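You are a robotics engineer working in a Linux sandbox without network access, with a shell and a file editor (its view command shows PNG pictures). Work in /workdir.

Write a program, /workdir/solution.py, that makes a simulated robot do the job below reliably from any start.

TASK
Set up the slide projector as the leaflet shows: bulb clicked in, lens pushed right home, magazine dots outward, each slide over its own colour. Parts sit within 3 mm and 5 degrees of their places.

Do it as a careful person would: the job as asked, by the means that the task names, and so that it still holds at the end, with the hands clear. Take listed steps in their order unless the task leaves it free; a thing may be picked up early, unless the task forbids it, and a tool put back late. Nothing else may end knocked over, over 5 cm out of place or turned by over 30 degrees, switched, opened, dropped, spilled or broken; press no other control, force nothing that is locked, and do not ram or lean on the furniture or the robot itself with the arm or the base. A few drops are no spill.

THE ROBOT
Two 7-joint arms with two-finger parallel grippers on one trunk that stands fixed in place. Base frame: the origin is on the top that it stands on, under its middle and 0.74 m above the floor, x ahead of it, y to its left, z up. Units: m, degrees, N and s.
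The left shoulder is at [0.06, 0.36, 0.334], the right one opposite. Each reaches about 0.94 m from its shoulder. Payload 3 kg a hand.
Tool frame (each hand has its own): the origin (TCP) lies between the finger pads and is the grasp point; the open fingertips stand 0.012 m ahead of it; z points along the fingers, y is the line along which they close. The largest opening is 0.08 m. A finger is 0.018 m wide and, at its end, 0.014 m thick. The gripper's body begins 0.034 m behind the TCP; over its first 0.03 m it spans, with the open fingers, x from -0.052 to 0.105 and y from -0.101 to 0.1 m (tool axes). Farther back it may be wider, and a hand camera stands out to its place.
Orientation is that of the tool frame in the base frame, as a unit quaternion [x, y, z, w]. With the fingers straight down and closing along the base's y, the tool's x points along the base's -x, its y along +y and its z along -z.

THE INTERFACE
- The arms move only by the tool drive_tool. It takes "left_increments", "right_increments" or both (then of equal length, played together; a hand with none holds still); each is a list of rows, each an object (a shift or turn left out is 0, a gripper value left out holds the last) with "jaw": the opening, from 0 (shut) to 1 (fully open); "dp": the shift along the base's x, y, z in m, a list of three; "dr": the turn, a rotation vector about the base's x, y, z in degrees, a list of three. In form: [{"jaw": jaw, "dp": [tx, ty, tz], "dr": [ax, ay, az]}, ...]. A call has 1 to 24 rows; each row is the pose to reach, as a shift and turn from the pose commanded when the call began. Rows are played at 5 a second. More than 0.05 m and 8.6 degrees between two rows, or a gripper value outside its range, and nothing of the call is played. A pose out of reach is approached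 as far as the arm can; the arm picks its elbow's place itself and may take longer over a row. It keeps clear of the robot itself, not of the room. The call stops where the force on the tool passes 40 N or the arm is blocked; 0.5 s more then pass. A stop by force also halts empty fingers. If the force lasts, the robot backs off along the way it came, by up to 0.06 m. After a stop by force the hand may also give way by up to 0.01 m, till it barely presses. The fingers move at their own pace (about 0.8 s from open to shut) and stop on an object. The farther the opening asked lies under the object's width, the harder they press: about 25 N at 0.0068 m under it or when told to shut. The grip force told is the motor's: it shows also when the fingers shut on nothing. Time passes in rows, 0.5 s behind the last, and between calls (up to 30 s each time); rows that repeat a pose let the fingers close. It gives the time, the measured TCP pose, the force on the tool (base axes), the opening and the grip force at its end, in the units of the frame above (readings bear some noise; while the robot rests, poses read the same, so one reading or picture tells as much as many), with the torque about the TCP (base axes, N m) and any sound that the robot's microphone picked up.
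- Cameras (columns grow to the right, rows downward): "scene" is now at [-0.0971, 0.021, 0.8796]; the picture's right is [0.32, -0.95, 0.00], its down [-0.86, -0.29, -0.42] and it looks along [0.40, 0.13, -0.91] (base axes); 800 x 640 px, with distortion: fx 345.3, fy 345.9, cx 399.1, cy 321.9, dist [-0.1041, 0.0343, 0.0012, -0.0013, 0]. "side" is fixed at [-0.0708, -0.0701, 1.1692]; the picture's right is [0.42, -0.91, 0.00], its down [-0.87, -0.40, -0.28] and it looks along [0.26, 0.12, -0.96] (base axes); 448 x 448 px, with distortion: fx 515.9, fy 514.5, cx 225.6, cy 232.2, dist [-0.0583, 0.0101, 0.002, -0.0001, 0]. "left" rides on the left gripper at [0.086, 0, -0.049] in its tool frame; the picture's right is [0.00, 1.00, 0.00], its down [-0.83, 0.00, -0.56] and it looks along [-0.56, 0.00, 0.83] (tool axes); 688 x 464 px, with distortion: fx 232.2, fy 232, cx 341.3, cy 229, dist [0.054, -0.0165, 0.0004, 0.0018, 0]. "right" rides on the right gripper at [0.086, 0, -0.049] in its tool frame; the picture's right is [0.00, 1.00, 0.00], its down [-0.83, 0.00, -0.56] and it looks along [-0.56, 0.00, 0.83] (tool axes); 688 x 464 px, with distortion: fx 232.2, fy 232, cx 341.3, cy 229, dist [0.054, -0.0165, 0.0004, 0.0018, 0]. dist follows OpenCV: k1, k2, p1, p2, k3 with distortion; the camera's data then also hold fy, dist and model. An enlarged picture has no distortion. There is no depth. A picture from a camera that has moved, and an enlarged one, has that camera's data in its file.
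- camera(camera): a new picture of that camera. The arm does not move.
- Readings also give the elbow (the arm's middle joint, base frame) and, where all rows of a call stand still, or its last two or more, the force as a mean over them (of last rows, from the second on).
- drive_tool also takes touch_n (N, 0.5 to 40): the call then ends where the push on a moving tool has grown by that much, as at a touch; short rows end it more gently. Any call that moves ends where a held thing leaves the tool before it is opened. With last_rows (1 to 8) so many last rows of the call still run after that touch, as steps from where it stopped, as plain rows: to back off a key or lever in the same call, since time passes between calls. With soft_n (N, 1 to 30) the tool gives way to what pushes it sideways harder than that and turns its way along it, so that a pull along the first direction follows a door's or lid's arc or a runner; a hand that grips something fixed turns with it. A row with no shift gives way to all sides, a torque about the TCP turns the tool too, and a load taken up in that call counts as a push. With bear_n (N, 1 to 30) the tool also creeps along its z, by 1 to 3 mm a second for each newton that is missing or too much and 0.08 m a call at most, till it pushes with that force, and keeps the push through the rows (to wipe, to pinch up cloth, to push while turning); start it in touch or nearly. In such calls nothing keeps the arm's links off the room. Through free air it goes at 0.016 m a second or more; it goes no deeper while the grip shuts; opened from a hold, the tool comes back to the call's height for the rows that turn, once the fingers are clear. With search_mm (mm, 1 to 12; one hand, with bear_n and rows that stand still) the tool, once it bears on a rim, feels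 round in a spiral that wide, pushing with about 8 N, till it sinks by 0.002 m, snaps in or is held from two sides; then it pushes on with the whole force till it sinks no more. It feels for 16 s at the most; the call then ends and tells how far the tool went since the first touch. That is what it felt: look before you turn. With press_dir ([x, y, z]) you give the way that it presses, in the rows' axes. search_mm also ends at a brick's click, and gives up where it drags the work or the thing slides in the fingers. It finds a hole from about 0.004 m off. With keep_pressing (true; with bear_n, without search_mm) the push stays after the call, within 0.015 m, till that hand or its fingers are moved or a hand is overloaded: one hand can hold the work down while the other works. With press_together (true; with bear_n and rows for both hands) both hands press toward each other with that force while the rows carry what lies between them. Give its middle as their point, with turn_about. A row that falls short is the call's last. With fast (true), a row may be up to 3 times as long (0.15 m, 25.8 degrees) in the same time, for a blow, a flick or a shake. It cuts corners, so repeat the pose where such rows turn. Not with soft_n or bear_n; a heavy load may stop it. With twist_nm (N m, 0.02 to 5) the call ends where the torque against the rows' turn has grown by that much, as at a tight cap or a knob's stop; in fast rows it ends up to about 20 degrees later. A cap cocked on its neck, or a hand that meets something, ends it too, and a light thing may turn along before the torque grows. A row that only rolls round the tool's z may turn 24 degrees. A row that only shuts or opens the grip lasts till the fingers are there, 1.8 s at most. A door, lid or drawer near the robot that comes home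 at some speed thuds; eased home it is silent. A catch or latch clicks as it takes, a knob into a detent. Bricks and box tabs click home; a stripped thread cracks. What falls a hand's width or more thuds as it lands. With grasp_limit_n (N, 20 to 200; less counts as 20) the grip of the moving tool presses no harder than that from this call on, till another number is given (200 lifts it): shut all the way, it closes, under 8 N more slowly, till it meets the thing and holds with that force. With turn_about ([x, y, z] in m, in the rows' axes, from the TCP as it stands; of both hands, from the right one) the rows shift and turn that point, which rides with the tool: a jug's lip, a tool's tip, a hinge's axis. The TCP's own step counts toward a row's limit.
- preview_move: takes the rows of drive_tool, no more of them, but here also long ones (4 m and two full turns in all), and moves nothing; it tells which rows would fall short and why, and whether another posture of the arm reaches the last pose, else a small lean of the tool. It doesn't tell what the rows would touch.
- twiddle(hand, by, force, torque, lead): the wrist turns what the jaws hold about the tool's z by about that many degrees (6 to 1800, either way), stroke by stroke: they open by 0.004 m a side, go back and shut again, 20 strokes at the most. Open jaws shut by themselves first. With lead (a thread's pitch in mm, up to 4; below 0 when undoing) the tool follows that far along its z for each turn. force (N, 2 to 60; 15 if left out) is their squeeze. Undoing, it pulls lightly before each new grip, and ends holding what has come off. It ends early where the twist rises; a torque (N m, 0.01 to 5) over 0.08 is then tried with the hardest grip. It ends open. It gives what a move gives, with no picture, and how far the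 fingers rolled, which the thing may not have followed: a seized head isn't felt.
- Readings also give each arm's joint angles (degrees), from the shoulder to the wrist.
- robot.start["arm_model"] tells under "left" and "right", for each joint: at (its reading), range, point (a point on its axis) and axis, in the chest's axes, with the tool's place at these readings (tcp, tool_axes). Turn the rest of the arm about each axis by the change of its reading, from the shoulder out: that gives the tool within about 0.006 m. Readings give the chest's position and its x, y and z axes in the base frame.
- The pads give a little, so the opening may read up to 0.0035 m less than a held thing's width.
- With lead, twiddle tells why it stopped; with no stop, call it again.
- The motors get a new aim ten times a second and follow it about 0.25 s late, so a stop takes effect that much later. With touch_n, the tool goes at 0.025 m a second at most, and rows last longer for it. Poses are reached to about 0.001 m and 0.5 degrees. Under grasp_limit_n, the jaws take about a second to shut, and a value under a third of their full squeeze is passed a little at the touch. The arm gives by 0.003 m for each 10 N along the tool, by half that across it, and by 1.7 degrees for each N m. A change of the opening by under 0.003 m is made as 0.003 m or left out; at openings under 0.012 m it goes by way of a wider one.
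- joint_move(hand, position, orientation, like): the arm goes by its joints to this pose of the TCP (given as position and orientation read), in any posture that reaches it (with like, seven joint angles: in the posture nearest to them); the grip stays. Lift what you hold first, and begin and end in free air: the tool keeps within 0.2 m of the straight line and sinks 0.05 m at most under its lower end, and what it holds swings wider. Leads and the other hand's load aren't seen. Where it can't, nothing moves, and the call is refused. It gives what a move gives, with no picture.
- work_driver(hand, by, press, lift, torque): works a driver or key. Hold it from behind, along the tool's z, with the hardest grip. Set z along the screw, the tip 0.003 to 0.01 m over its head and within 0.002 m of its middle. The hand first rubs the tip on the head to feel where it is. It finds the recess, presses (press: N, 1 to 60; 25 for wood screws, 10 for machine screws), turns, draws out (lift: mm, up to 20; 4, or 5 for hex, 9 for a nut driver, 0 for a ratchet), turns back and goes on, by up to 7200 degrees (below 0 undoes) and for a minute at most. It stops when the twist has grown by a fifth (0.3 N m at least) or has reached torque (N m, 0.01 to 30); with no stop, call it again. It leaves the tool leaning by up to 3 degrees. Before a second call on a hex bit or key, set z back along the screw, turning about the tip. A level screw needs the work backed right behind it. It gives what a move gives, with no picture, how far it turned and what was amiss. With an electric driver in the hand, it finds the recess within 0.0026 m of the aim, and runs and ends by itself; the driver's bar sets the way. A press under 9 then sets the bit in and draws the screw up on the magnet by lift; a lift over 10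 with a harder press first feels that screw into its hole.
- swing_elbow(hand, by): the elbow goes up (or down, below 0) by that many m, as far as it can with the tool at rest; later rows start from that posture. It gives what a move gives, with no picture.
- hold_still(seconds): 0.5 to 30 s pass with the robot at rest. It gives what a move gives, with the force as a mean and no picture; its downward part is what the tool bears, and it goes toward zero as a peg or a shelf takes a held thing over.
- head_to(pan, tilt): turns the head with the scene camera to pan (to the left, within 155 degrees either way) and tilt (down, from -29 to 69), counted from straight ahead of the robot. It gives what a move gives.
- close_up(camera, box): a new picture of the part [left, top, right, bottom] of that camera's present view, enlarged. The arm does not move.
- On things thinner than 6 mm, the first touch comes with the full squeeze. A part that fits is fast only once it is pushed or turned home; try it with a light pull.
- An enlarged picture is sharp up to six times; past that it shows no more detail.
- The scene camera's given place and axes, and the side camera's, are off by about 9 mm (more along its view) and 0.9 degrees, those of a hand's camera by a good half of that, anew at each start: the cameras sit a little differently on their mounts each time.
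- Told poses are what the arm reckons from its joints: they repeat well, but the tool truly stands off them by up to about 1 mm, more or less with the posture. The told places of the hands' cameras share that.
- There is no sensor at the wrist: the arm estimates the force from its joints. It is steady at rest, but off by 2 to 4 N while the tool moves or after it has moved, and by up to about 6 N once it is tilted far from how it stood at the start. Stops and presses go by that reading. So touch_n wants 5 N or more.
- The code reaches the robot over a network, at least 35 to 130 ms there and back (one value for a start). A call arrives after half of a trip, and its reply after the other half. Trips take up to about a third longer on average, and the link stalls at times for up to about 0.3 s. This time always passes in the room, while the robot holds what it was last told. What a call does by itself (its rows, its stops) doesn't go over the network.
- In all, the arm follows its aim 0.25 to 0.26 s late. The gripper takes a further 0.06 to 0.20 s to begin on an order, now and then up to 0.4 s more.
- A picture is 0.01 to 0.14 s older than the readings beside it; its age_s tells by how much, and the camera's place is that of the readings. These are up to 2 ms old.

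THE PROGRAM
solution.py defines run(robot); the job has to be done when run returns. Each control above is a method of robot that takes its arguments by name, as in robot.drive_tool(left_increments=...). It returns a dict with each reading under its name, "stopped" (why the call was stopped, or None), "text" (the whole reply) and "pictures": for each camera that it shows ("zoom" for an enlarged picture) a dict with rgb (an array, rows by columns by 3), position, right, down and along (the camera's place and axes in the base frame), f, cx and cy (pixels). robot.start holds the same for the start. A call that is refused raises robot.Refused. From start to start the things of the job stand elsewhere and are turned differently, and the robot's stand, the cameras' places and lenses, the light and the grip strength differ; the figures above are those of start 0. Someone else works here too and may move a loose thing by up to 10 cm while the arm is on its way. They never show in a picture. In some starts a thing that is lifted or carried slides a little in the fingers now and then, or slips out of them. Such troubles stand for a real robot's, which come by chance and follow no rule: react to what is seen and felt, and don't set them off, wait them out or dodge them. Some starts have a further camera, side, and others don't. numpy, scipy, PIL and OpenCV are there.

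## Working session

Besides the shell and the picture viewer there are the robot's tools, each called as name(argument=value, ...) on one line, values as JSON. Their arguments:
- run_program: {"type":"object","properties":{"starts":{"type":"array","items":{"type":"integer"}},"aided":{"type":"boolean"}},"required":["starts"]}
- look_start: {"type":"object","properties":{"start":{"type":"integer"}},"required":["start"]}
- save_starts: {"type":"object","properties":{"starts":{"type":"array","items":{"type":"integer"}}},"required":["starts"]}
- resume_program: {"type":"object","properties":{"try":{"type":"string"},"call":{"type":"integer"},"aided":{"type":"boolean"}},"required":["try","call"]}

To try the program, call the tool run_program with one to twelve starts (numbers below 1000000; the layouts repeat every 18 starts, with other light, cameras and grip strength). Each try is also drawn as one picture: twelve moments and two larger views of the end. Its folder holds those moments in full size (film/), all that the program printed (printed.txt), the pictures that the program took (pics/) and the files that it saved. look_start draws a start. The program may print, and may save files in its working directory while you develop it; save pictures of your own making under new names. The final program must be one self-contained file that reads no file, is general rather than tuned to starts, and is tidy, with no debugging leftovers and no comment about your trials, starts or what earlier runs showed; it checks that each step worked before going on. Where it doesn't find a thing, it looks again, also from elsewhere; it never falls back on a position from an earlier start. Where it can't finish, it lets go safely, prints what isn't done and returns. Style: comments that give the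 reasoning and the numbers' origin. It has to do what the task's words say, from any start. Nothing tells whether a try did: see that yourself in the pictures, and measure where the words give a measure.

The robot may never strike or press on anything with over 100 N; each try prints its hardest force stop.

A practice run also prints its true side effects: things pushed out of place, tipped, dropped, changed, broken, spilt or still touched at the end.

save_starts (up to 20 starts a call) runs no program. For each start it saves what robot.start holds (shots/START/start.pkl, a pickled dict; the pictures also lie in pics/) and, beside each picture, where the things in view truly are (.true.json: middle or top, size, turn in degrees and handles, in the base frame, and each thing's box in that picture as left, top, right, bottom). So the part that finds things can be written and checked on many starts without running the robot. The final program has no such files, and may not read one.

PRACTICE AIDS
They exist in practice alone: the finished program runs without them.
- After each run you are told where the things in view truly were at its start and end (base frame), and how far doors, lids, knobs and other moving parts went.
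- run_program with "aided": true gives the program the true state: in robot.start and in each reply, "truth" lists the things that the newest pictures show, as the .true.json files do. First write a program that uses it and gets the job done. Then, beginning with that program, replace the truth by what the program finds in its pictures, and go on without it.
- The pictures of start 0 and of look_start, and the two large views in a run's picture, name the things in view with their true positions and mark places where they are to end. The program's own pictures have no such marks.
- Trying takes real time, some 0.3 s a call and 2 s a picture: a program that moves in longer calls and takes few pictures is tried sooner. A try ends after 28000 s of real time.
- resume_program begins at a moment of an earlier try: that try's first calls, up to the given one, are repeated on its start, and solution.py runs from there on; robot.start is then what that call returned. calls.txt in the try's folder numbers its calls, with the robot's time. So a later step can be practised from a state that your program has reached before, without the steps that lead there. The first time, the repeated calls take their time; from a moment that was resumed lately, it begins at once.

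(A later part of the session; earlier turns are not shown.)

```bash
cd /workdir && cat src/plan.py src/scout.py
```

```text
# ---------------------------------------------------------------- choosing hands, grips and postures
Visit = namedtuple("Visit", "cost poses angles choice")  # the tool's way, the posture to begin in, what was chosen
NOWHERE = Visit(np.inf, None, None, None)
PARK = np.array([20, -35, -62, 135, -25, 65, -40.0])  # out to the side, where the arm hides little of the table
HOVER = 0.075  # from this far back, the hand's camera has a part in the middle of its picture
HANDOVER_COST, RELAY_COST = 6.0, 11.0  # for a change of grip: from hand to hand, or by way of the table


def sampled(poses, step=0.012):
    return [poses[0]] + [between(a, b, s) for a, b in zip(poses, poses[1:])
                         for s in np.linspace(0, 1, int(apart(a, b)[0] / step) + 2)[1:]]


class Planner:
    """Knows where the things are, and finds ways for the hands among them."""

    def __init__(self, rig):
        self.rig = rig
        self.kit, self.steps = make_kit()
        self.unseen = []  # boxes that stand for things not yet found
        self.racks = {}  # for each slide or glass, the stretch of rack that it was found in
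        self.bare = np.zeros((0, 2))  # points of the table with nothing near them
        self.failures = []  # (hand, tool pose) where something didn't work

    def frame(self, part):
        if part.holder is None:
            return SAME
        return self.rig.tool(part.holder) if part.holder in OTHER else self.where(part.holder)

    def where(self, part):
        return self.frame(part) @ part.T

    def note(self, part, T, holder):
        """The part is now at T, with this holder."""
        part.holder = holder
        part.T = squared(inv(self.frame(part)) @ T)

    def known(self):
        """The things whose place is known."""
        def located(part):
            return part.T is not None and (not isinstance(part.holder, Part) or located(part.holder))
        return [part for part in self.kit.values() if located(part)]

    def load(self, hand):
        return [part for part in self.steps if part.holder == hand]

    def hull(self, hand):
        """The hand's boxes with those of its load."""
        return hand_boxes(self.rig.width(hand)) + [b for part in self.load(hand) for b in placed(part.T, part.boxes)]

    def boxes(self, without=()):
        standing = [part for part in self.known() if part.holder not in OTHER and part not in without]
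        return self.unseen + list(self.racks.values()) + [b for part in standing for b in placed(self.where(part), part.boxes)]

    def space(self, hand, without=(), other_angles=PARK):
        return Space(hand, self.boxes(without), other_angles, self.hull(OTHER[hand]))

    def best_visit(self, space, ways, hull, limit=np.inf):
        """The cheapest of these ways (cost, tool poses, choice) that the hand has room for."""
        if not ways:
            return NOWHERE
        clear = []
        gaps, lows = space.tool_gap(np.array([poses[-1] for _, poses, _ in ways]), hull)
        for (cost, poses, choice), gap, low in zip(ways, gaps, lows):
            if gap > 0.001 and low > 0.0005 and cost < limit:
                gap = space.tool_gap(np.array(sampled(poses)), hull)[0].min()
                for hand, T in self.failures:
                    distance, angle = apart(T, poses[-1])
                    cost += 4 * (hand == space.hand and distance < 0.015) * max(1 - angle / 40, 0)
                clear.append((cost + narrowness(gap, 0.001, 0.012), poses, choice))
        cost, index, angles = space.best_posture([way[:2] for way in clear], hull, self.rig.angles(space.hand), limit)
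        return NOWHERE if index is None else Visit(cost, clear[index][1], angles, clear[index][2])

    def pick_visit(self, space, part, T, grip, limit=np.inf):
        """How a hand takes the part if it lies at T; the choice is (the tool in the part's frame, the opening)."""
        ways = [(0.0, [tool @ shift(z=-HOVER), tool], roll @ grip.T)
                for roll in part.rolls for tool in [T @ roll @ grip.T] if tool[2, 2] < -0.3]
        best = NOWHERE
        for play, cost in ((0.016, 0.0), (0.007, 1.5)) if ways else ():
            opening = min(grip.width + play, 0.08)
            visit = self.best_visit(space, ways, hand_boxes(opening), min(limit, best.cost) - cost)
            if visit.poses:
                best = visit._replace(cost=visit.cost + cost, choice=(visit.choice, opening))
        return best

    def entry_poses(self, part, landing, held):
        """The tool's way into the seat, for a part held at this pose."""
        last = part.seat @ landing @ inv(held)
        return [self.where(part.home) @ mm(*offset) @ last for offset in [*part.entry, O]]

    def seat_visit(self, hand, part, held, width, limit=np.inf):
        """How this hand puts the part in; the choice is the landing."""
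        ways = [(cost, self.entry_poses(part, landing, held), landing) for cost, landing in part.landings]
        return self.best_visit(self.space(hand, [part]), ways, hand_boxes(width + part.play), limit)

    @staticmethod
    def second_grips(part, held, width, grip):
        """Where a second hand has room for this grip beside the first: (cost, the tool in the part's frame)."""
        tools = np.array([held @ roll @ grip.T for roll in part.rolls])
        tools = tools[tools[:, 2, 2] < 0.45]  # the wrists need room too, so the hands come from well apart
        if not len(tools):
            return []
        boxes, halves = stacked(hand_boxes(min(grip.width + 0.012, 0.08)))
        first = stacked(hand_boxes(width + 0.008))
        gaps = np.min([box_gap(tools[:, None] @ shift(z=-back) @ boxes, halves, *first) for back in (0, 0.02, 0.05)], 0)
        return [(narrowness(gap, 0.003, 0.012) + 2 * max(T[2, 2], 0), inv(held) @ T) for gap, T in zip(gaps, tools) if gap > 0.003]

    def onward(self, hand, part, grip, changes, known, limit=np.inf):
        """What it costs to get the part from this grip into its seat, with so many changes of grip at most."""
        key = hand, id(grip)
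        if key not in known:
            known[key] = self.seat_visit(hand, part, inv(grip.T), grip.width).cost if part.seats_with(grip) else np.inf
        best = known[key]
        if changes and not isinstance(part, Plate):
            return min(best, RELAY_COST)
        for second in part.grips if changes else ():
            cost = HANDOVER_COST + second.cost
            if cost < min(best, limit):
                if (id(grip), id(second)) not in known:
                    room = self.second_grips(part, inv(grip.T), grip.width, second)
                    known[id(grip), id(second)] = min([c for c, _ in room], default=np.inf)
                cost += known[id(grip), id(second)]
            if cost < min(best, limit):
                best = min(best, cost + self.onward(OTHER[hand], part, second, changes - 1, known, min(best, limit) - cost))
        return best

    def odd_grips(self, space, part):
        """Spare grips on a round part, moved at random to where there is more room.

        They may be askew by 10 degrees, since the closing fingers turn the part straight.
        """
        T, rng, found = self.where(part), np.random.default_rng(len(self.failures)), []
        for grip in part.spare if len(part.rolls) > 1 else ():
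            hull = hand_boxes(min(grip.width + 0.007, 0.08))
            holds = np.array([roll @ grip.T for roll in part.rolls])
            gaps = np.minimum(*space.tool_gap(T @ holds, hull))
            for hold in holds[np.argsort(-gaps)[:2]] if gaps.max() > -0.008 else ():
                errors = rng.uniform(-1, 1, (60, 6)) * [0.002, 0, 0.002, *np.radians([6, 6, 10])]
                tries = hold @ np.array([twist(error) for error in errors])
                gaps = np.minimum(*space.tool_gap(T @ tries, hull))
                found.append((gaps.max(), Grip(tries[np.argmax(gaps)], grip.width, grip.cost + 1)))
        return [grip for gap, grip in sorted(found, key=lambda entry: -entry[0])[:24] if gap > 0.001]

    def plan_pick(self, part, without=(), aside=False):
        """The cheapest way to take a part, to put it in or just aside: (cost, hand, grip, visit)."""
        best, known, picks = (np.inf, None, None, None), {}, {}
        spaces = {hand: self.space(hand, [part, *without]) for hand in OTHER}
        rounds = [(0, part.grips), (0, part.spare), (1, part.grips), (1, part.spare), (2, part.grips), (2, part.spare), (1, None)]
        for changes, some in rounds:
            if some is None:
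                some = self.odd_grips(spaces["left"], part) if best[0] > RELAY_COST + 7 else []
            for grip, hand in itertools.product(sorted(some, key=lambda grip: grip.cost), OTHER):
                # No seat costs less than one, and that much is always to come.
                rest = 1 + changes * HANDOVER_COST if isinstance(part, Plate) else (
                    RELAY_COST if changes else 1 if some is part.grips else np.inf)
                room = best[0] - grip.cost - (0 if aside else rest)
                if not room > 0.5:
                    continue
                if (hand, id(grip)) not in picks:
                    picks[hand, id(grip)] = self.pick_visit(spaces[hand], part, self.where(part), grip, room)
                visit = picks[hand, id(grip)]
                cost = grip.cost + visit.cost
                if visit.cost < room:
                    cost += 0 if aside else self.onward(hand, part, grip, changes, known, best[0] - cost)
                    if cost < best[0]:
                        best = (cost, hand, grip, visit)
        return best

    def plan_rest(self, part):
        """Where the hand puts its load down so that it can be taken anew; the choice is the part's pose there."""
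        hand, held = part.holder, self.where(part)
        # It is put down in the stance nearest to how it is held.
        upright = max((stance @ roll for stance in part.stances for roll in part.rolls), key=lambda T: T[2, :3] @ held[2, :3])
        takers = sorted(((grip.cost + self.seat_visit(taker, part, inv(grip.T), grip.width).cost, taker, grip)
                         for taker in OTHER for grip in part.grips), key=lambda entry: entry[0])
        spaces = {taker: self.space(taker, [part]) for taker in OTHER}
        rng, best, count = np.random.default_rng(len(self.failures)), NOWHERE, 0
        boxes, halves = stacked(part.boxes)
        for place in rng.permutation(self.bare)[:300]:
            T = shift(*place) @ turn("z", rng.uniform(0, 360)) @ upright
            if box_gap((T @ boxes)[None], halves, *spaces[hand].room)[0] < 0.04:
                continue
            tool = T @ inv(part.T)
            visit = self.best_visit(spaces[hand], [(0.0, [shift(z=0.06) @ tool, tool], T)],
                                    hand_boxes(min(part.grip.width + 0.01, 0.08)), min(best.cost, 8))
            if visit.poses:
                rest, count = 30, count + 1  # any place is better than none
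                for cost, taker, grip in takers:
                    limit = min(rest, best.cost - visit.cost) - cost
                    rest = min(rest, cost + self.pick_visit(spaces[taker], part, T, grip, limit).cost) if limit > 0.5 else rest
                best = min(best, visit._replace(cost=visit.cost + rest), key=lambda visit: visit.cost)
                if best.cost < takers[0][0] + 2 + count / 5:
                    break
        return best

    def plan_handover(self, part):
        """Where the two hands meet: (cost, the taker's grip, the giver's visit, the taker's visit)."""
        giver, taker = part.holder, OTHER[part.holder]
        options, known = [], {}
        for changes in range(2):
            for grip in part.grips if not options else ():
                room = self.second_grips(part, part.T, part.grip.width, grip)
                rest = grip.cost + self.onward(taker, part, grip, changes, known) if room else np.inf
                options += [(cost + rest, grip, T) for cost, T in room if rest < np.inf]
        best = (np.inf, None, None, None)
        for cost, grip, T in sorted(options, key=lambda option: option[0])[:30]:
            if cost + 3 > best[0]:
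                break
            # The hands come from their own sides, and mostly from above, to a place in front of the robot.
            second = part.T @ T
            across = unit(Z - second[:3, 2])
            ahead = unit(np.cross(across, Z + second[:3, 2] + 0.01 * X))
            meeting = inv(pose(part.T[:3, 3], np.column_stack([ahead, across, np.cross(ahead, across)])))
            ways = []
            for place, heading, pitch in itertools.product(((0.33, 0, 0.24), (0.4, 0, 0.33)), (0, 35, -35), (20, -15, -50)):
                tool = pose(place) @ turn("z", heading) @ turn("y", pitch) @ turn("x" if giver == "left" else "y", 180) @ meeting
                ways.append((strain(postures(taker, tool @ second, 10)).min(initial=np.inf), [tool], None))
            give = self.best_visit(self.space(giver), ways, self.hull(giver), best[0] - cost)
            if give.poses:
                tool, opening = give.poses[0] @ second, min(grip.width + 0.012, 0.08)
                take = self.best_visit(self.space(taker, (), give.angles), [(0.0, [tool @ shift(z=-HOVER), tool], (T, opening))],
                                       hand_boxes(opening))
                if cost + give.cost + take.cost / 2 < best[0]:
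                    best = (cost + give.cost + take.cost / 2, grip, give, take)
        return best


# ---------------------------------------------------------------- getting about, and keeping track of the things
FOUND = 0.42  # of a part's edges in a close picture; true fits find a half or more, false ones a third or less
CELL = 0.02
GRID = np.stack(np.meshgrid(np.arange(-0.1, 0.9, CELL), np.arange(-0.8, 0.81, CELL), 0.0, indexing="ij"), -1)[:, :, 0]
SIDES = np.array([Z] + [apply(turn("z", heading) @ turn("y", tilt), Z) for tilt in (25, 45, 62) for heading in range(0, 360, 36)])
# How far off a pose found by colours may be, and how far to seek edges: big things are placed less well by
# them, and the lens may lie on its cradle or half off it.
ROUGH = {"leaflet": ([0.02, 0.02, 0.001, 0.1, 0.1, 3], 0.03), "projector": ([0.006, 0.006, 0.001, 0.2, 0.2, 3], 0.014),
         "lens": ([0.004, 0.004, 0.004, 5, 5, 6], 0.008)}
COLUMNS = [part for foot in FOOT.values() for part in placed(pose(foot), [box(-60, 60, -60, 60, 0, 400)])]


def moved_solids(T, solids):
    return [np.column_stack([n, planes[:, 3] - n @ T[:3, 3]]) for planes in solids for n in [planes[:, :3] @ T[:3, :3].T]]


class Scout(Planner):
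    def __init__(self, rig):
        super().__init__(rig)
        self.area = self.table = None  # two corners of the table, and which points of the grid lie on it
        self.doubt = np.ones(GRID.shape[:2])  # how little each point has been seen

    def travel(self, hand, goal):
        rig = self.rig
        way = self.space(hand, (), rig.angles(OTHER[hand])).route(rig.angles(hand), goal, self.hull(hand))
        if way is None:
            raise Setback(f"the {hand} arm finds no way")
        for corner in way:
            rig.swing(hand, corner)

    def park(self, hand):
        if np.abs(self.rig.angles(hand) - PARK).max() > 15:
            self.travel(hand, PARK)

    def park_both(self):
        """One arm may have to make way for the other."""
        try:
            self.park("left")
        except Setback:
            self.park("right")
            self.park("left")
        self.park("right")

    def visit(self, hand, visit, opening=None):
        """Go to where a visit begins. It counts as a failure until it has been seen through."""
        rig = self.rig
        self.failures.append((hand, visit.poses[-1]))
        if opening and opening < rig.width(hand):
            rig.jaws(hand, opening)
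        self.travel(hand, visit.angles)
        if opening and opening > rig.width(hand) + 0.002:
            rig.jaws(hand, opening)
        if len(visit.poses) > 1 and not rig.can_reach(hand, visit.poses[1:]):
            raise Setback(f"the {hand} arm would come too near the robot")

    def screens(self, here, part=None, within=0.3):
        """The solids of the other things about this point, which may hide a part there."""
        return [solid for other in self.known() if other is not part for T in [self.where(other)]
                if np.linalg.norm(T[:3, 3] - here) < within for solid in moved_solids(T, other.shape.solids)]

    def measure(self, shot, part, spread, reach, axes=None, blur=0.00025, tries=4, screens=()):
        """Fit a part to a picture: its pose, the share of its edges found, and the share in view.

        The search goes by chance and may end on the wrong edges, so the best of a few tries counts.
        """
        T = self.where(part)
        screens = self.screens(T[:3, 3], part) + list(screens)
        return max((fit(part.shape, T, [shot], spread, reach, screens, axes, blur, seed) for seed in range(tries)),
                   key=lambda result: result[1])

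    def picture(self, hand, part, margin=0.0):
        self.rig.rest()
        return self.rig.shot(hand, corners([(T, half + margin) for T, half in placed(self.where(part), part.boxes)]))

    def view(self, points, facing, distance, holder=None):
        """Bring an empty hand to where its camera has a free view of these points, which face this way.

        The other arm makes way, unless it is the holder of what is looked at.
        """
        target = points.mean(0)
        screens = self.screens(target, within=0.5) + box_solids(COLUMNS)
        cameras = []
        for side in SIDES[SIDES @ facing > 0.25]:
            eye, right = target + distance * side, unit(np.cross(side, [0.01, 1, 0]))
            cost = 15 * hidden(points, eye, screens).mean() + 3 * (1 - side @ facing)
            camera = pose(eye, np.column_stack([right, np.cross(right, side), -side]))
            cameras += [(cost, camera @ turn("z", roll)) for roll in range(0, 360, 45)]
        cameras = sorted(cameras, key=lambda entry: entry[0])[:140]
        hull = [(T, half + 0.015) for T, half in hand_boxes(0.08)]
        best = NOWHERE
        for hand in OTHER:
            if not self.load(hand):
                ways = [(cost, [camera @ inv(self.rig.mount[hand])], hand) for cost, camera in cameras]
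                space = self.space(hand, (), self.rig.angles(holder) if holder else PARK)
                best = min(best, self.best_visit(space, ways, hull, best.cost), key=lambda visit: visit.cost)
        if best.poses is None:
            raise Setback("no hand gets a view")
        if not holder:
            self.park(OTHER[best.choice])
        self.visit(best.choice, best, 0.08)
        self.failures.pop()
        return best.choice

    def refine(self, hand, part):
        """Measure a thing with this hand's camera. Gives whether it is about where it was thought to be."""
        level = part.holder is None and part.name != "lens"
        spread = [0.006, 0.006, 0.0007, 0.3, 0.3, 4] if level else [0.005, 0.005, 0.004, 4, 4, 5]
        rack = box_solids([self.racks[part]]) if part in self.racks and level and part.T[2, 2] > 0.9 else ()
        T, found, share = self.measure(self.picture(hand, part, 0.012), part, spread, 0.012, screens=rack)
        if found > FOUND and share > 0.2:
            self.note(part, T, part.holder)
            part.sure = True
        return found > FOUND and share > 0.2

    def find(self, hand, part):
        """Measure a thing that this hand looks at. If it isn't there, look round: it may have been moved."""
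        if self.refine(hand, part):
            return
        self.lose(part)
        place = part.last[:3, 3]
        colours = Colours(self.rig.shot(hand, place + SIGNS * [0.15, 0.15, 0]))
        self.blot_out(colours)
        if not any(self.recognise(part, colours, stance, (place[:2] - 0.13, place[:2] + 0.13)) for stance in part.stances):
            part.decoys.append(place)
            raise Setback(f"the {part.name} isn't where it was")

    def inspect(self, part):
        """Measure a thing from above, with a hand that is free."""
        points = corners(placed(self.where(part), part.boxes))
        self.find(self.view(points[points[:, 2] > points[:, 2].min() + 0.02] + 0.002 * Z, Z, 0.3), part)

    def recognise(self, part, colours, stance, area):
        """Whether a missing thing shows in this stance; it gets the pose in which it shows best."""
        spread, reach = ROUGH.get(part.name, ([0.004, 0.004, 0.001, 0.5, 0.5, 6], 0.006))
        least_share = 0.4 if part.name in ("leaflet", "projector") else 0.75
        mates = [other.T for other in self.known() if isinstance(other, Plate) and other.holder is None and other.home is part.home]
        best, best_score, rng = None, 0.0, np.random.default_rng(0)
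        for match, start in colours.candidates(part.shape, stance, area):
            # Slides, and glasses, stand face to face in their racks.
            in_row = any((np.abs(apply(inv(T), start[:3, 3])) < [0.16, 0.012, 0.01]).all() for T in mates if isinstance(part, Plate))
            weight = match ** 4 * (3 if in_row else 1)
            if match < 0.35 or weight < best_score or any(np.linalg.norm(start[:3, 3] - place) < 0.015 for place in part.decoys):
                continue
            # Where the colours place a thing only roughly, its edges get more tries, from round about.
            for attempt in range(6 if match > 0.6 and part.name in ROUGH else 1):
                part.T = shift(*rng.normal(size=3) * spread[:3] * (attempt > 0)) @ start
                T, found, share = self.measure(colours.shot, part, spread, reach, blur=0.0006, tries=2)
                if found > 0.33:
                    break
            if found > 0.33 and share > least_share and weight * found > best_score:
                best, best_score = T, weight * found
        part.T = best
        if best is not None:
            self.settle(part)
        return best is not None

    def blot_out(self, colours):
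        for part in self.known():
            colours.cover(placed(self.where(part), part.boxes), 0.008 if part.name == "leaflet" else 0.002)

    def search(self, shot):
        """Look in a picture for the things that are missing."""
        colours = Colours(shot)
        if self.table is None:
            self.area = colours.table()
            self.table = ((GRID[..., :2] > self.area[0]) & (GRID[..., :2] < self.area[1])).all(-1)
        self.blot_out(colours)
        for usual, part in itertools.product((True, False), self.kit.values()):
            for stance in part.stances[:1] if usual else part.stances[1:]:
                if part.T is None and self.recognise(part, colours, stance, self.area):
                    self.blot_out(colours)
        # A point counts as seen if all about it is seen too, or is taken up by something known.
        points = (GRID + [0, 0, 0.014]).reshape(-1, 3)
        frames, halves = stacked(self.boxes() + FRAME_BOXES + COLUMNS)
        taken = ball_box_gap(points[:, None], np.zeros(1), frames[None], halves) < 0.012
        clear = shot.sees(points, self.screens(O, within=2)) & (np.linalg.norm(points - shot.eye, axis=1) < shot.f / 600)
        seen = ndimage.binary_erosion((clear | taken).reshape(self.table.shape) | ~self.table, np.ones((3, 3)))
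        self.doubt *= np.where(seen, 0.1, 1) * ~taken.reshape(self.table.shape)
        return colours

    def settle(self, part):
        """Of the poses that look alike, keep that nearest to how the thing stood before."""
        if isinstance(part, Plate) and part.T[2, 2] > 0.9:
            self.racks[part] = placed(shift(z=-part.T[2, 3]) @ part.T, [box(-23, 23, -30, 30, 0, 20)])[0]
        if isinstance(part, Plate) or part.name == "magazine":
            before = turn("z", -90) if part.last is None else part.last
            part.T = min((part.T, part.T @ HALF_TURN), key=lambda T: apart(T, before)[1])

    def lose(self, part):
        part.last, part.holder, part.T, part.sure = self.where(part), None, None, False

    def survey(self):
        """Find all that stands on the table anew: from the head, and then with the hands where it can't see."""
        self.park_both()
        shot = self.rig.overview()
        before = {part: (part.T, part.sure) for part in self.known() if part.holder is None}
        covered = {part for part, (T, _) in before.items() if Marks(part.shape, T, shot, 0.001, self.screens(T[:3, 3], part)).share < 0.8
                   and part.name != "projector"}
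        for part in before:
            self.lose(part)
        self.doubt[:] = 1
        self.unseen = []
        colours = self.search(shot)
        for part, (T, sure) in before.items():
            # What a hand has measured is truer than what the head sees.
            if part in covered if part.T is None else np.linalg.norm(part.T[:3, 3] - T[:3, 3]) < 0.008 and apart(part.T, T)[1] < 4:
                part.T, part.sure = T, sure
        plain = shot.sample(cv2.erode(colours.plain().astype(np.uint8), np.ones((21, 21))), shot.project(GRID)) > 0
        roomy = ndimage.distance_transform_edt(plain & self.table) * CELL >= 0.06
        self.bare = GRID[roomy & ndimage.binary_erosion(self.table, iterations=5)][:, :2]
        for count in range(14):
            missing = [part for part in self.kit.values() if part.T is None and (count < 3 or part.name != "lamp block")]
            if not missing:
                return
            self.look_out(missing[0])
        raise Setback(f"the {missing[0].name} isn't to be seen")

    def look_out(self, part):
        """Take a hand's camera to where this thing most likely is: where least was seen, and near where it was."""
        weight = self.doubt * self.table * (GRID[..., 0] > 0)
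        if part.last is not None:
            weight = weight * (0.02 + np.exp(-(np.linalg.norm(GRID - part.last[:3, 3] * [1, 1, 0], axis=-1) / 0.13) ** 2))
        centre = GRID[np.unravel_index(np.argmax(ndimage.gaussian_filter(weight, 3)), weight.shape)]
        near = np.linalg.norm(GRID - centre, axis=-1) < 0.11
        points = GRID[near & (weight > 0.3 * weight[near].max())] + [0, 0, 0.014]
        self.doubt[near] *= 0.5
        # Keep above whatever hasn't been found.
        tallest = max(corners(other.boxes)[:, 2].max() + 0.03 for other in self.kit.values() if other.T is None)
        self.unseen = [box(0, 900, -800, 800, 0, tallest * 1000)]
        try:
            hand = self.view(points, Z, 0.22 + tallest)
            shot = self.rig.shot(hand, points.mean(0) + SIGNS * [0.13, 0.13, 0])
        except Setback:
            return
        finally:
            self.unseen = []
        self.search(shot)
```

```bash
cd /workdir && cat src/job.py src/search.py
```

```text
# ---------------------------------------------------------------- doing the job
TOUCH = 8  # N; twice the error of the force reading, and half of what shoves the projector along the table
CLICK = 22  # N; the bulb's socket takes it at some 15
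DOTS = np.array([[PITCH * (k - 2), -29.3, 17.5] for k in range(5)]) / 1000  # their middles, in the magazine's frame


class Job(Scout):
    def move(self, hand, poses, step=0.02, **options):
        trouble = self.rig.glide(hand, poses, step, **options)
        if trouble:
            raise Setback(f"the {hand} hand didn't get there: {trouble}")

    def withdraw(self, hand):
        """Draw the open fingers straight back, slowly at first."""
        tool = self.rig.tool(hand)
        self.rig.glide(hand, [tool @ shift(z=-back) for back in (0.003, 0.008, 0.015, 0.025, HOVER)])

    def grasp(self, hand, part, T, grip, visit):
        """From the visit's first pose, close the fingers on the part, which was seen at T."""
        rig = self.rig
        hold, opening = visit.choice
        tool = T @ hold
        try:
            self.move(hand, [tool @ shift(z=-0.06)])
            self.move(hand, [tool], 0.005, touch_n=TOUCH)
            rig.jaws(hand, 0)
            if not self.fills(hand, grip):
                rig.jaws(hand, opening)
                raise Setback(f"the fingers missed the {part.name}")
        except Setback:
            rig.glide(hand, [tool @ shift(z=-HOVER)], 0.01)
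            raise
        self.failures.pop()
        part.holder, part.T, part.grip = hand, inv(hold), grip

    def fills(self, hand, grip):
        """Whether the opening fits this grip. The pads give by up to 3.5 mm; on a slide, by one."""
        return max(grip.width - 0.004, 0.001) < self.rig.width(hand) < grip.width + 0.002

    def pick(self, part, aside=False):
        rig = self.rig
        for _ in range(6):
            _, hand, grip, visit = self.plan_pick(part, aside=aside)
            if hand is None:
                self.clear_way(part)
                continue
            self.park(OTHER[hand])
            self.visit(hand, visit, visit.choice[1])
            before = self.where(part)
            self.find(hand, part)
            distance, angle = apart(before, self.where(part))
            if distance < 0.006 and angle < 5 and self.has_room(hand, part, *visit.choice):
                break
            self.failures.pop()
        else:
            raise Setback(f"no hand gets at the {part.name}")
        self.grasp(hand, part, self.where(part), grip, visit)
        self.move(hand, [shift(z=up) @ rig.tool(hand) for up in (0.002, 0.006, 0.06)], 0.01)

    def has_room(self, hand, part, hold, opening):
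        """Whether the way to this hold is still free, once the things close to it have been measured too."""
        tool = self.where(part) @ hold
        boxes, halves = stacked(hand_boxes(opening))
        boxes = np.array(sampled([tool @ shift(z=-HOVER), tool]))[:, None] @ boxes

        def gap(other):
            return box_gap(boxes, halves, *stacked(placed(self.where(other), other.boxes))).min()

        others = [other for other in self.known() if other is not part and other.holder not in OTHER]
        for other in others:
            if other.holder is None and not other.sure and gap(other) < 0.012:
                self.refine(hand, other)
        return all(gap(other) > 0 for other in others)

    def clear_way(self, part):
        """Where a neighbour leaves no room to take a part, set that neighbour aside; its turn comes later anyway."""
        others = [other for other in self.steps if other is not part and other.holder is None and not isinstance(other, Plate)]
        for other in sorted(others, key=lambda other: apart(other.T, self.where(part))[0])[:2]:
            if self.plan_pick(part, [other])[1] and self.plan_pick(other, aside=True)[1]:
                self.pick(other, aside=True)
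                self.check_hold(other)
                return self.set_down(other)
        raise Setback(f"no hand has room to take the {part.name}")

    def check_hold(self, part):
        """See how the part lies in the fingers. It can slide between the pads, and swing about their line."""
        hand = part.holder
        self.rig.rest()
        if self.rig.width(hand) < 0.001:
            self.lose(part)
            raise Setback(f"the {part.name} has slipped out")
        if part.edge_on():
            return
        shot = self.picture(hand, part, 0.008)
        for spread, reach in (([0.002, 0.0003, 0.002, 1, 3, 1], 0.005), ([0.006, 0.001, 0.006, 3, 12, 3], 0.016)):
            T, found, _ = self.measure(shot, part, spread, reach, self.rig.tool(hand))
            if found > FOUND:
                distance, angle = apart(T, self.where(part))
                if distance > 0.0012 or angle > 1.7:  # less than that is the fit's own scatter
                    self.note(part, T, hand)
                return
        part.grip = part.grip._replace(cost=np.inf)
        raise Setback(f"the {part.name} has slipped")

    def show_face(self, part):
        """A plate held by its faces stands edge-on to that hand's camera; only the other one sees how it lies."""
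        hand, side = part.holder, np.sign(FOOT[part.holder][1])
        ways = [(0.0, [shift(x, side * 0.12, 0.27) @ turn("z", heading) @ turn("y", 180)], None)
                for x in (0.3, 0.38) for heading in (0, 25, -25, 180)]
        visit = self.best_visit(self.space(hand), ways, self.hull(hand))
        if visit.poses is None:
            raise Setback(f"the {part.name} can't be held up")
        self.park(OTHER[hand])
        self.visit(hand, visit)
        self.failures.pop()
        T = self.where(part)
        viewer = self.view(T[None, :3, 3], -side * np.sign(T[1, 0]) * T[:3, 0], 0.2, hand)
        T, found, _ = self.measure(self.picture(viewer, part, 0.02), part, [0.006, 0.0005, 0.006, 1, 12, 1], 0.02,
                                   self.rig.tool(hand), tries=8)
        if found < FOUND:
            raise Setback(f"the {viewer} hand doesn't see the {part.name}")
        self.note(part, T, hand)

    def set_down(self, part):
        rig, hand = self.rig, part.holder
        visit = self.plan_rest(part)
        if visit.poses is None:
            raise Setback(f"there is no room to set the {part.name} down")
        self.park(OTHER[hand])
        self.visit(hand, visit)
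        low = visit.poses[-1]
        if not rig.glide(hand, [shift(z=0.008) @ low], 0.004, touch_n=TOUCH):
            rig.glide(hand, [shift(z=-0.026) @ low], 0.0015, touch_n=TOUCH)
        self.failures.pop()
        rig.jaws(hand, rig.width(hand) + 0.012)
        self.note(part, visit.choice, None)
        self.withdraw(hand)
        self.find(hand, part)

    def hand_over(self, part, grip, give, take):
        rig, giver, taker = self.rig, part.holder, OTHER[part.holder]
        self.park(taker)
        self.visit(giver, give)
        self.check_hold(part)
        self.visit(taker, take, take.choice[1])
        T, found, _ = self.measure(self.picture(taker, part, 0.005), part, [0.0015] * 3 + [1.5] * 3, 0.005)
        if found < FOUND:
            raise Setback(f"the {taker} hand doesn't see the {part.name}")
        width = part.grip.width
        self.grasp(taker, part, T, grip, take)
        self.failures.pop()
        rig.jaws(giver, width + 0.008)
        self.withdraw(giver)

    def check_home(self, hand, part, near):
        """Measure the part's home anew, as a whole or near the seat, which is what the hand has to hit."""
        home = part.home
        around = placed(pose(part.seat[:3, 3]), [box(-70, 70, -70, 70, -35, 10)]) if near else home.boxes
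        shot = self.rig.shot(hand, corners(placed(self.where(home), around)))
        spread, reach = ([0.001, 0.001, 0.0005, 0.1, 0.1, 0.2], 0.003) if near else ([0.003, 0.003, 0.0007, 0.1, 0.1, 1], 0.007)
        T, found, share = self.measure(shot, home, spread, reach)
        if share > 0.1 and found > FOUND:
            self.note(home, T, home.holder)
        elif share > 0.1 and not near:
            home.sure = False
            raise Setback(f"the {home.name} isn't where it was")

    def push_home(self, hand, part, landing):
        """From the mouth of its seat, ease the part in until it touches. Gives whether that was at the end."""
        rig = self.rig
        *_, near, seated = self.entry_poses(part, landing, part.T)
        way = unit(seated[:3, 3] - near[:3, 3])
        if not rig.glide(hand, [near, near, shift(*way * -0.004) @ seated], 0.003, touch_n=TOUCH):
            rig.glide(hand, [shift(*way * 0.008) @ seated], 0.001, touch_n=TOUCH)
        if (seated[:3, 3] - rig.tool(hand)[:3, 3]) @ way > 0.003:
            rig.glide(hand, [near], 0.005)
            return False
        if part.name == "bulb":
            rig.glide(hand, [shift(*way * 0.014) @ rig.tool(hand)], 0.001, touch_n=CLICK)
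        return True

    def put_in(self, part, visit):
        rig, hand, landing = self.rig, part.holder, visit.choice
        self.park(OTHER[hand])
        self.visit(hand, visit)
        self.check_hold(part)
        self.check_home(hand, part, False)
        self.move(hand, self.entry_poses(part, landing, part.T)[:-1], 0.005, touch_n=TOUCH)
        for _ in range(2):
            self.check_hold(part)
            self.check_home(hand, part, True)
            if self.push_home(hand, part, landing):
                break
        else:
            rig.glide(hand, self.entry_poses(part, landing, part.T)[-2::-1], 0.01)
            raise Setback(f"the {part.name} doesn't go in")
        self.failures.pop()
        rig.jaws(hand, part.grip.width + part.play)
        part.holder, part.T = part.home, part.seat @ turn("z", round(yaw_of(landing)))
        self.withdraw(hand)
        self.check_seat(hand, part)

    def check_seat(self, hand, part):
        T, found, _ = self.measure(self.picture(hand, part, 0.006), part, [0.002] * 3 + [2] * 3, 0.006)
        if found < FOUND:
            self.lose(part)
            raise Setback(f"the {part.name} hasn't stayed in its place")
        distance, angle = apart(T, self.where(part))
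        if distance > 0.003 or angle > 5:
            self.note(part, T, part.home)
            raise Setback(f"the {part.name} isn't right home")
        part.sure = True

    def read_dots(self, magazine):
        """The colours along the side of the magazine that is taken for its front, or None if it is bare."""
        T = self.where(magazine)
        hand = self.view(apply(T, DOTS), -T[:3, 1], 0.2)
        self.find(hand, magazine)
        shot = self.picture(hand, magazine, 0.03)
        dots = shot.project(apply(self.where(magazine), DOTS[:, None] + 0.003 * SIGNS * [1, 0, 1]))
        # Shade dims and tints all the dots alike, so only their differences count.
        shown = shot.sample(Colours(shot).channels, dots).mean(1)
        shown -= shown.mean(0)
        if shown[:, 1].std() < 0.25:  # in warmth the dots scatter by 0.8, a bare side by 0.02
            return None
        return max(itertools.permutations(COLOURS), key=lambda order: (shown * [PAINTS[colour][:3] for colour in order]).sum())

    def face_dots(self, magazine):
        """The magazine's two sides differ only by the dots; look until they have been seen."""
        for _ in range(2):
            try:
                if self.read_dots(magazine):
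                    return
            except Setback:
                if magazine.T is None:
                    raise
            magazine.T = magazine.T @ HALF_TURN

    def install(self, part):
        """Take a part and put it in, with changes of grip if need be."""
        if not part.home.sure:
            self.inspect(part.home)
        if part.name == "magazine" and part.holder not in OTHER:
            self.face_dots(part)
        if part.edge_on():
            self.show_face(part)
        for _ in range(5):
            if part.holder not in OTHER:
                self.pick(part)
            self.check_hold(part)
            visit = self.seat_visit(part.holder, part, part.T, part.grip.width) if part.seats_with(part.grip) else NOWHERE
            if visit.cost > (HANDOVER_COST + 3 if isinstance(part, Plate) else RELAY_COST):
                cost, *meeting = self.plan_handover(part) if isinstance(part, Plate) else [np.inf]
                if cost + HANDOVER_COST < visit.cost:
                    self.hand_over(part, *meeting)
                    continue
                if visit.poses is None or not isinstance(part, Plate):
                    self.set_down(part)
                    continue
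            self.put_in(part, visit)
            break
        else:
            raise Setback(f"no hand can put the {part.name} in")
        if part.name == "magazine":
            order = self.read_dots(part)
            if order is None:
                raise Setback("the magazine's dots don't face outward")
            for dot, colour in zip(DOTS, order):
                self.kit[colour + " slide"].seat[0, 3] = dot[0]

    def recover(self):
        """After a setback: see what the hands still hold, and where everything else is."""
        rig = self.rig
        rig.rest()
        for hand in OTHER:
            for part in self.load(hand):
                if rig.width(hand) < 0.001:
                    self.lose(part)
                elif part.grip.cost == np.inf:
                    self.set_down(part)
        self.survey()

    def next_part(self, todo):
        """The leaflet leaves the slides' order free, so one that is easy to get at goes first."""
        held = [part for part in todo if part.holder in OTHER]
        if todo[0].home.name != "magazine":
            return todo[0]
        if held:
            return held[0]
        costs = []
        for part in todo:
            costs.append(self.plan_pick(part)[0])
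            if costs[-1] < 10:
                break
        return todo[int(np.argmin(costs))]

    def prepare(self):
        """Get the arms out of the head's view, over whatever may stand there, and align the hands' cameras."""
        self.unseen = [box(420, 800, -500, 500, 0, 268), box(50, 650, -700, 700, 0, 120)]
        self.park_both()
        for hand in OTHER:
            if not self.rig.calibrate(hand):
                raise Setback(f"the {hand} camera doesn't make out the fingers")
        self.rig.do("head_to", pan=0, tilt=66)

    def run(self):
        todo, setbacks = list(self.steps), 0
        self.prepare()
        self.survey()
        while todo and setbacks < 8:
            try:
                if setbacks:
                    self.recover()
                part = self.next_part(todo)
                self.install(part)
                todo.remove(part)
                setbacks = 0
            except Setback as setback:
                print(f"Setback: {setback}.")
                setbacks += 1
        self.park_both()
        print("Not done: " + ", ".join(part.name for part in todo) + "." if todo else "The projector is set up.")


def run(robot):
    Job(Rig(robot)).run()


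# ---------------------------------------------------------------- finding things by their colours
WOOD = np.float32([140, 98, 66])  # each picture is balanced so that the table shows this colour
# Brightness, warmth and greenness of each colour in such pictures, and how widely each of them scatters.
PAINTS = {"wood": (4.65, 0.69, 0.02, 0.35, 0.13, 0.05), "pine": (4.95, 0.64, 0.045, 0.18, 0.1, 0.05),
          "hole": (4.1, 0.65, 0.03, 0.35, 0.25, 0.08), "enamel": (4.9, 0.03, 0.04, 0.35, 0.12, 0.06),
          "black": (4.1, 0.17, 0, 0.3, 0.2, 0.06), "steel": (5.15, 0.2, 0.01, 0.55, 0.18, 0.06),
          "glass": (4.67, 0.25, 0.015, 0.45, 0.22, 0.06), "brass": (4.45, 1.08, 0.22, 0.6, 0.35, 0.12),
          "grey": (4.95, 0.26, 0.03, 0.4, 0.13, 0.06), "jade": (4.55, 0.03, 0.37, 0.4, 0.17, 0.13),
          "red": (4.35, 1.2, -0.42, 0.5, 0.35, 0.18), "white": (5.3, 0.23, 0.01, 0.35, 0.15, 0.06),
          "blue": (4.5, -0.6, -0.15, 0.5, 0.4, 0.15), "yellow": (4.8, 1.3, 0.36, 0.5, 0.4, 0.16),
          "green": (4.4, 0.22, 0.5, 0.5, 0.2, 0.18)}
VIVID = ("red", "blue", "yellow", "green")  # close to, these look purer still
RIVALS = {"green": "jade", "jade": "green", "white": "grey", "grey": "white"}  # these are easily mistaken
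BALL = unit([v for v in itertools.product((-1, 0, 1), repeat=3) if any(v)])  # points all round a unit ball


class Colours:
    """A picture read by its colours. What the robot and the known things cover is blotted out."""

    def __init__(self, shot):
        self.shot, self.maps = shot, {}
        pixels = shot.rgb[::4, ::4].reshape(-1, 3).astype(np.float32)
        r, g, b = np.log(pixels + 5).T
        wood = (r - b > 0.45) & (r - b < 1.2) & (abs(g - (r + b) / 2) < 0.12)
        gain = WOOD / np.median(pixels[wood], 0) if wood.mean() > 0.03 else 1.15
        r, g, b = np.moveaxis(np.log(cv2.GaussianBlur(shot.rgb.astype(np.float32), (0, 0), 0.7) * gain + 12), -1, 0)
        self.channels = np.dstack([(r + g + b) / 3, r - b, g - (r + b) / 2])
        self.covered = np.zeros(shot.rgb.shape[:2], np.uint8)
        self.cover(shot.boxes + FRAME_BOXES)
        for *centre, radius in shot.balls:
            self.blot(centre + 1.15 * radius * BALL)

    def blot(self, points):
        if (apply(inv(self.shot.pose), points)[:, 2] > 0.01).any():
            pixels = np.clip(self.shot.project(points), -2e4, 2e4).astype(np.int32)
            cv2.fillConvexPoly(self.covered, cv2.convexHull(pixels), 1)

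    def cover(self, boxes, margin=0.001):
        for T, half in boxes:
            self.blot(apply(T, SIGNS * (half + margin)))

    def likeness(self, colour):
        """A map of how well the pixels match a colour, 0 to 1."""
        if colour not in self.maps:
            like = self.nearness(colour)
            self.maps[colour] = like * np.minimum(like / self.nearness(RIVALS[colour]), 1) if colour in RIVALS else like
        return self.maps[colour]

    def nearness(self, colour):
        middle, scatter = np.float32(PAINTS[colour]).reshape(2, 3)
        hue, channels = middle / scatter * np.float32([0, 1, 1]), self.channels / scatter
        if colour in VIVID:
            channels[..., 1:] /= np.maximum(channels @ hue / (hue @ hue), 1)[..., None]
        return 1 / (1 + np.square(np.square(channels - middle / scatter) @ np.ones(3, np.float32)) / 3)

    def table(self):
        """Two opposite corners of the table, a little inside its edges, from the wide stretches of wood in the picture."""
        wood = cv2.morphologyEx((cv2.blur(self.likeness("wood"), (9, 9)) > 0.4).astype(np.uint8), cv2.MORPH_OPEN, np.ones((35, 35)))
        _, labels, sizes, _ = cv2.connectedComponentsWithStats(wood)
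        wood &= (sizes[:, 4] > 0.05 * wood.sum())[labels]
        points = np.vstack([self.shot.on_level(np.argwhere(wood)[::50, ::-1], 0), *FOOT.values()])[:, :2]
        return np.maximum(points.min(0) + 0.025, [-0.03, -0.8]), np.minimum(points.max(0) - 0.025, [0.9, 0.8])

    def plain(self):
        """Where the picture shows wood with no more contrast than its grain has."""
        contrast = cv2.morphologyEx(self.channels[..., 0], cv2.MORPH_GRADIENT, np.ones((7, 7)))
        return (self.likeness("wood") > 0.3) & (contrast < 0.3) & (self.covered == 0)

    def shown(self, colour, points):
        """For each row of points, how well they show a colour. Where they are covered, that counts a little."""
        column, row = np.moveaxis(np.clip(self.shot.project(points), 0, self.shot.size - 1).round().astype(int), -1, 0)
        likeness = self.likeness(colour.split()[-1])[row, column]
        if colour.startswith("not "):
            return np.where(self.covered[row, column], np.maximum(1 - likeness, 0.7), 1 - likeness).mean(-1)
        return np.where(self.covered[row, column], 0.2 + 0.2 * likeness, likeness).mean(-1)

    def match(self, shape, stance, places):
        """How well a shape shows its colours, if it rests in this stance at these places (x, y, yaw)."""
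        match = np.ones(len(places))
        for colour, spots in shape.spots.items():
            alive = match > 0.14
            x0, y0, yaw = places[alive].T[..., None]
            x, y, z = apply(stance, spots).T
            c, s = np.cos(yaw), np.sin(yaw)
            match[alive] *= self.shown(colour, np.stack([x0 + c * x - s * y, y0 + s * x + c * y, z + 0 * c], -1))
        return match

    def candidates(self, shape, stance, area, most=5):
        """The poses in this stance, between these two corners of an area, that match best: (match, pose)."""
        colour, key = shape.key[0], apply(stance, shape.key[1])
        size = np.linalg.norm(np.vstack(list(shape.spots.values())), axis=1).max()
        step, yaws = min(size / 10, 0.015), np.radians(np.arange(0, 360, 10))
        seeds = self.shot.on_level(np.argwhere((self.likeness(colour) > 0.4) > self.covered)[:, ::-1], key[2])[:, :2]
        seeds = seeds[((seeds > area[0]) & (seeds < area[1])).all(1)]
        cells, index, counts = np.unique(np.round(seeds / step) @ [1, 1e4], return_inverse=True, return_counts=True)
        if not len(cells):
            return []
        seeds = np.column_stack([np.bincount(index, seeds[:, i]) / counts for i in (0, 1)])
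        yaws, seeds = np.tile(yaws, len(seeds)), np.repeat(seeds, len(yaws), 0)
        c, s = np.cos(yaws), np.sin(yaws)
        places = np.column_stack([seeds[:, 0] - c * key[0] + s * key[1], seeds[:, 1] - s * key[0] - c * key[1], yaws])
        match = np.concatenate([self.match(shape, stance, some) for some in np.array_split(places, len(places) // 5000 + 1)])
        rng, found = np.random.default_rng(0), []
        while len(found) < most and match.max() > 0.14:
            best = places[np.argmax(match)]
            match[np.linalg.norm(places[:, :2] - best[:2], axis=1) < size / 2] = 0
            for narrow in (1, 0.6, 0.3):
                tries = best + np.vstack([O, rng.normal(size=(150, 3))]) * [step, step, 0.1] * narrow
                matches = self.match(shape, stance, tries)
                best = tries[np.argsort(-matches)[:8]].mean(0)
            found.append((matches.max(), shift(*best[:2]) @ turn("z", np.degrees(best[2])) @ stance))
        return found
```

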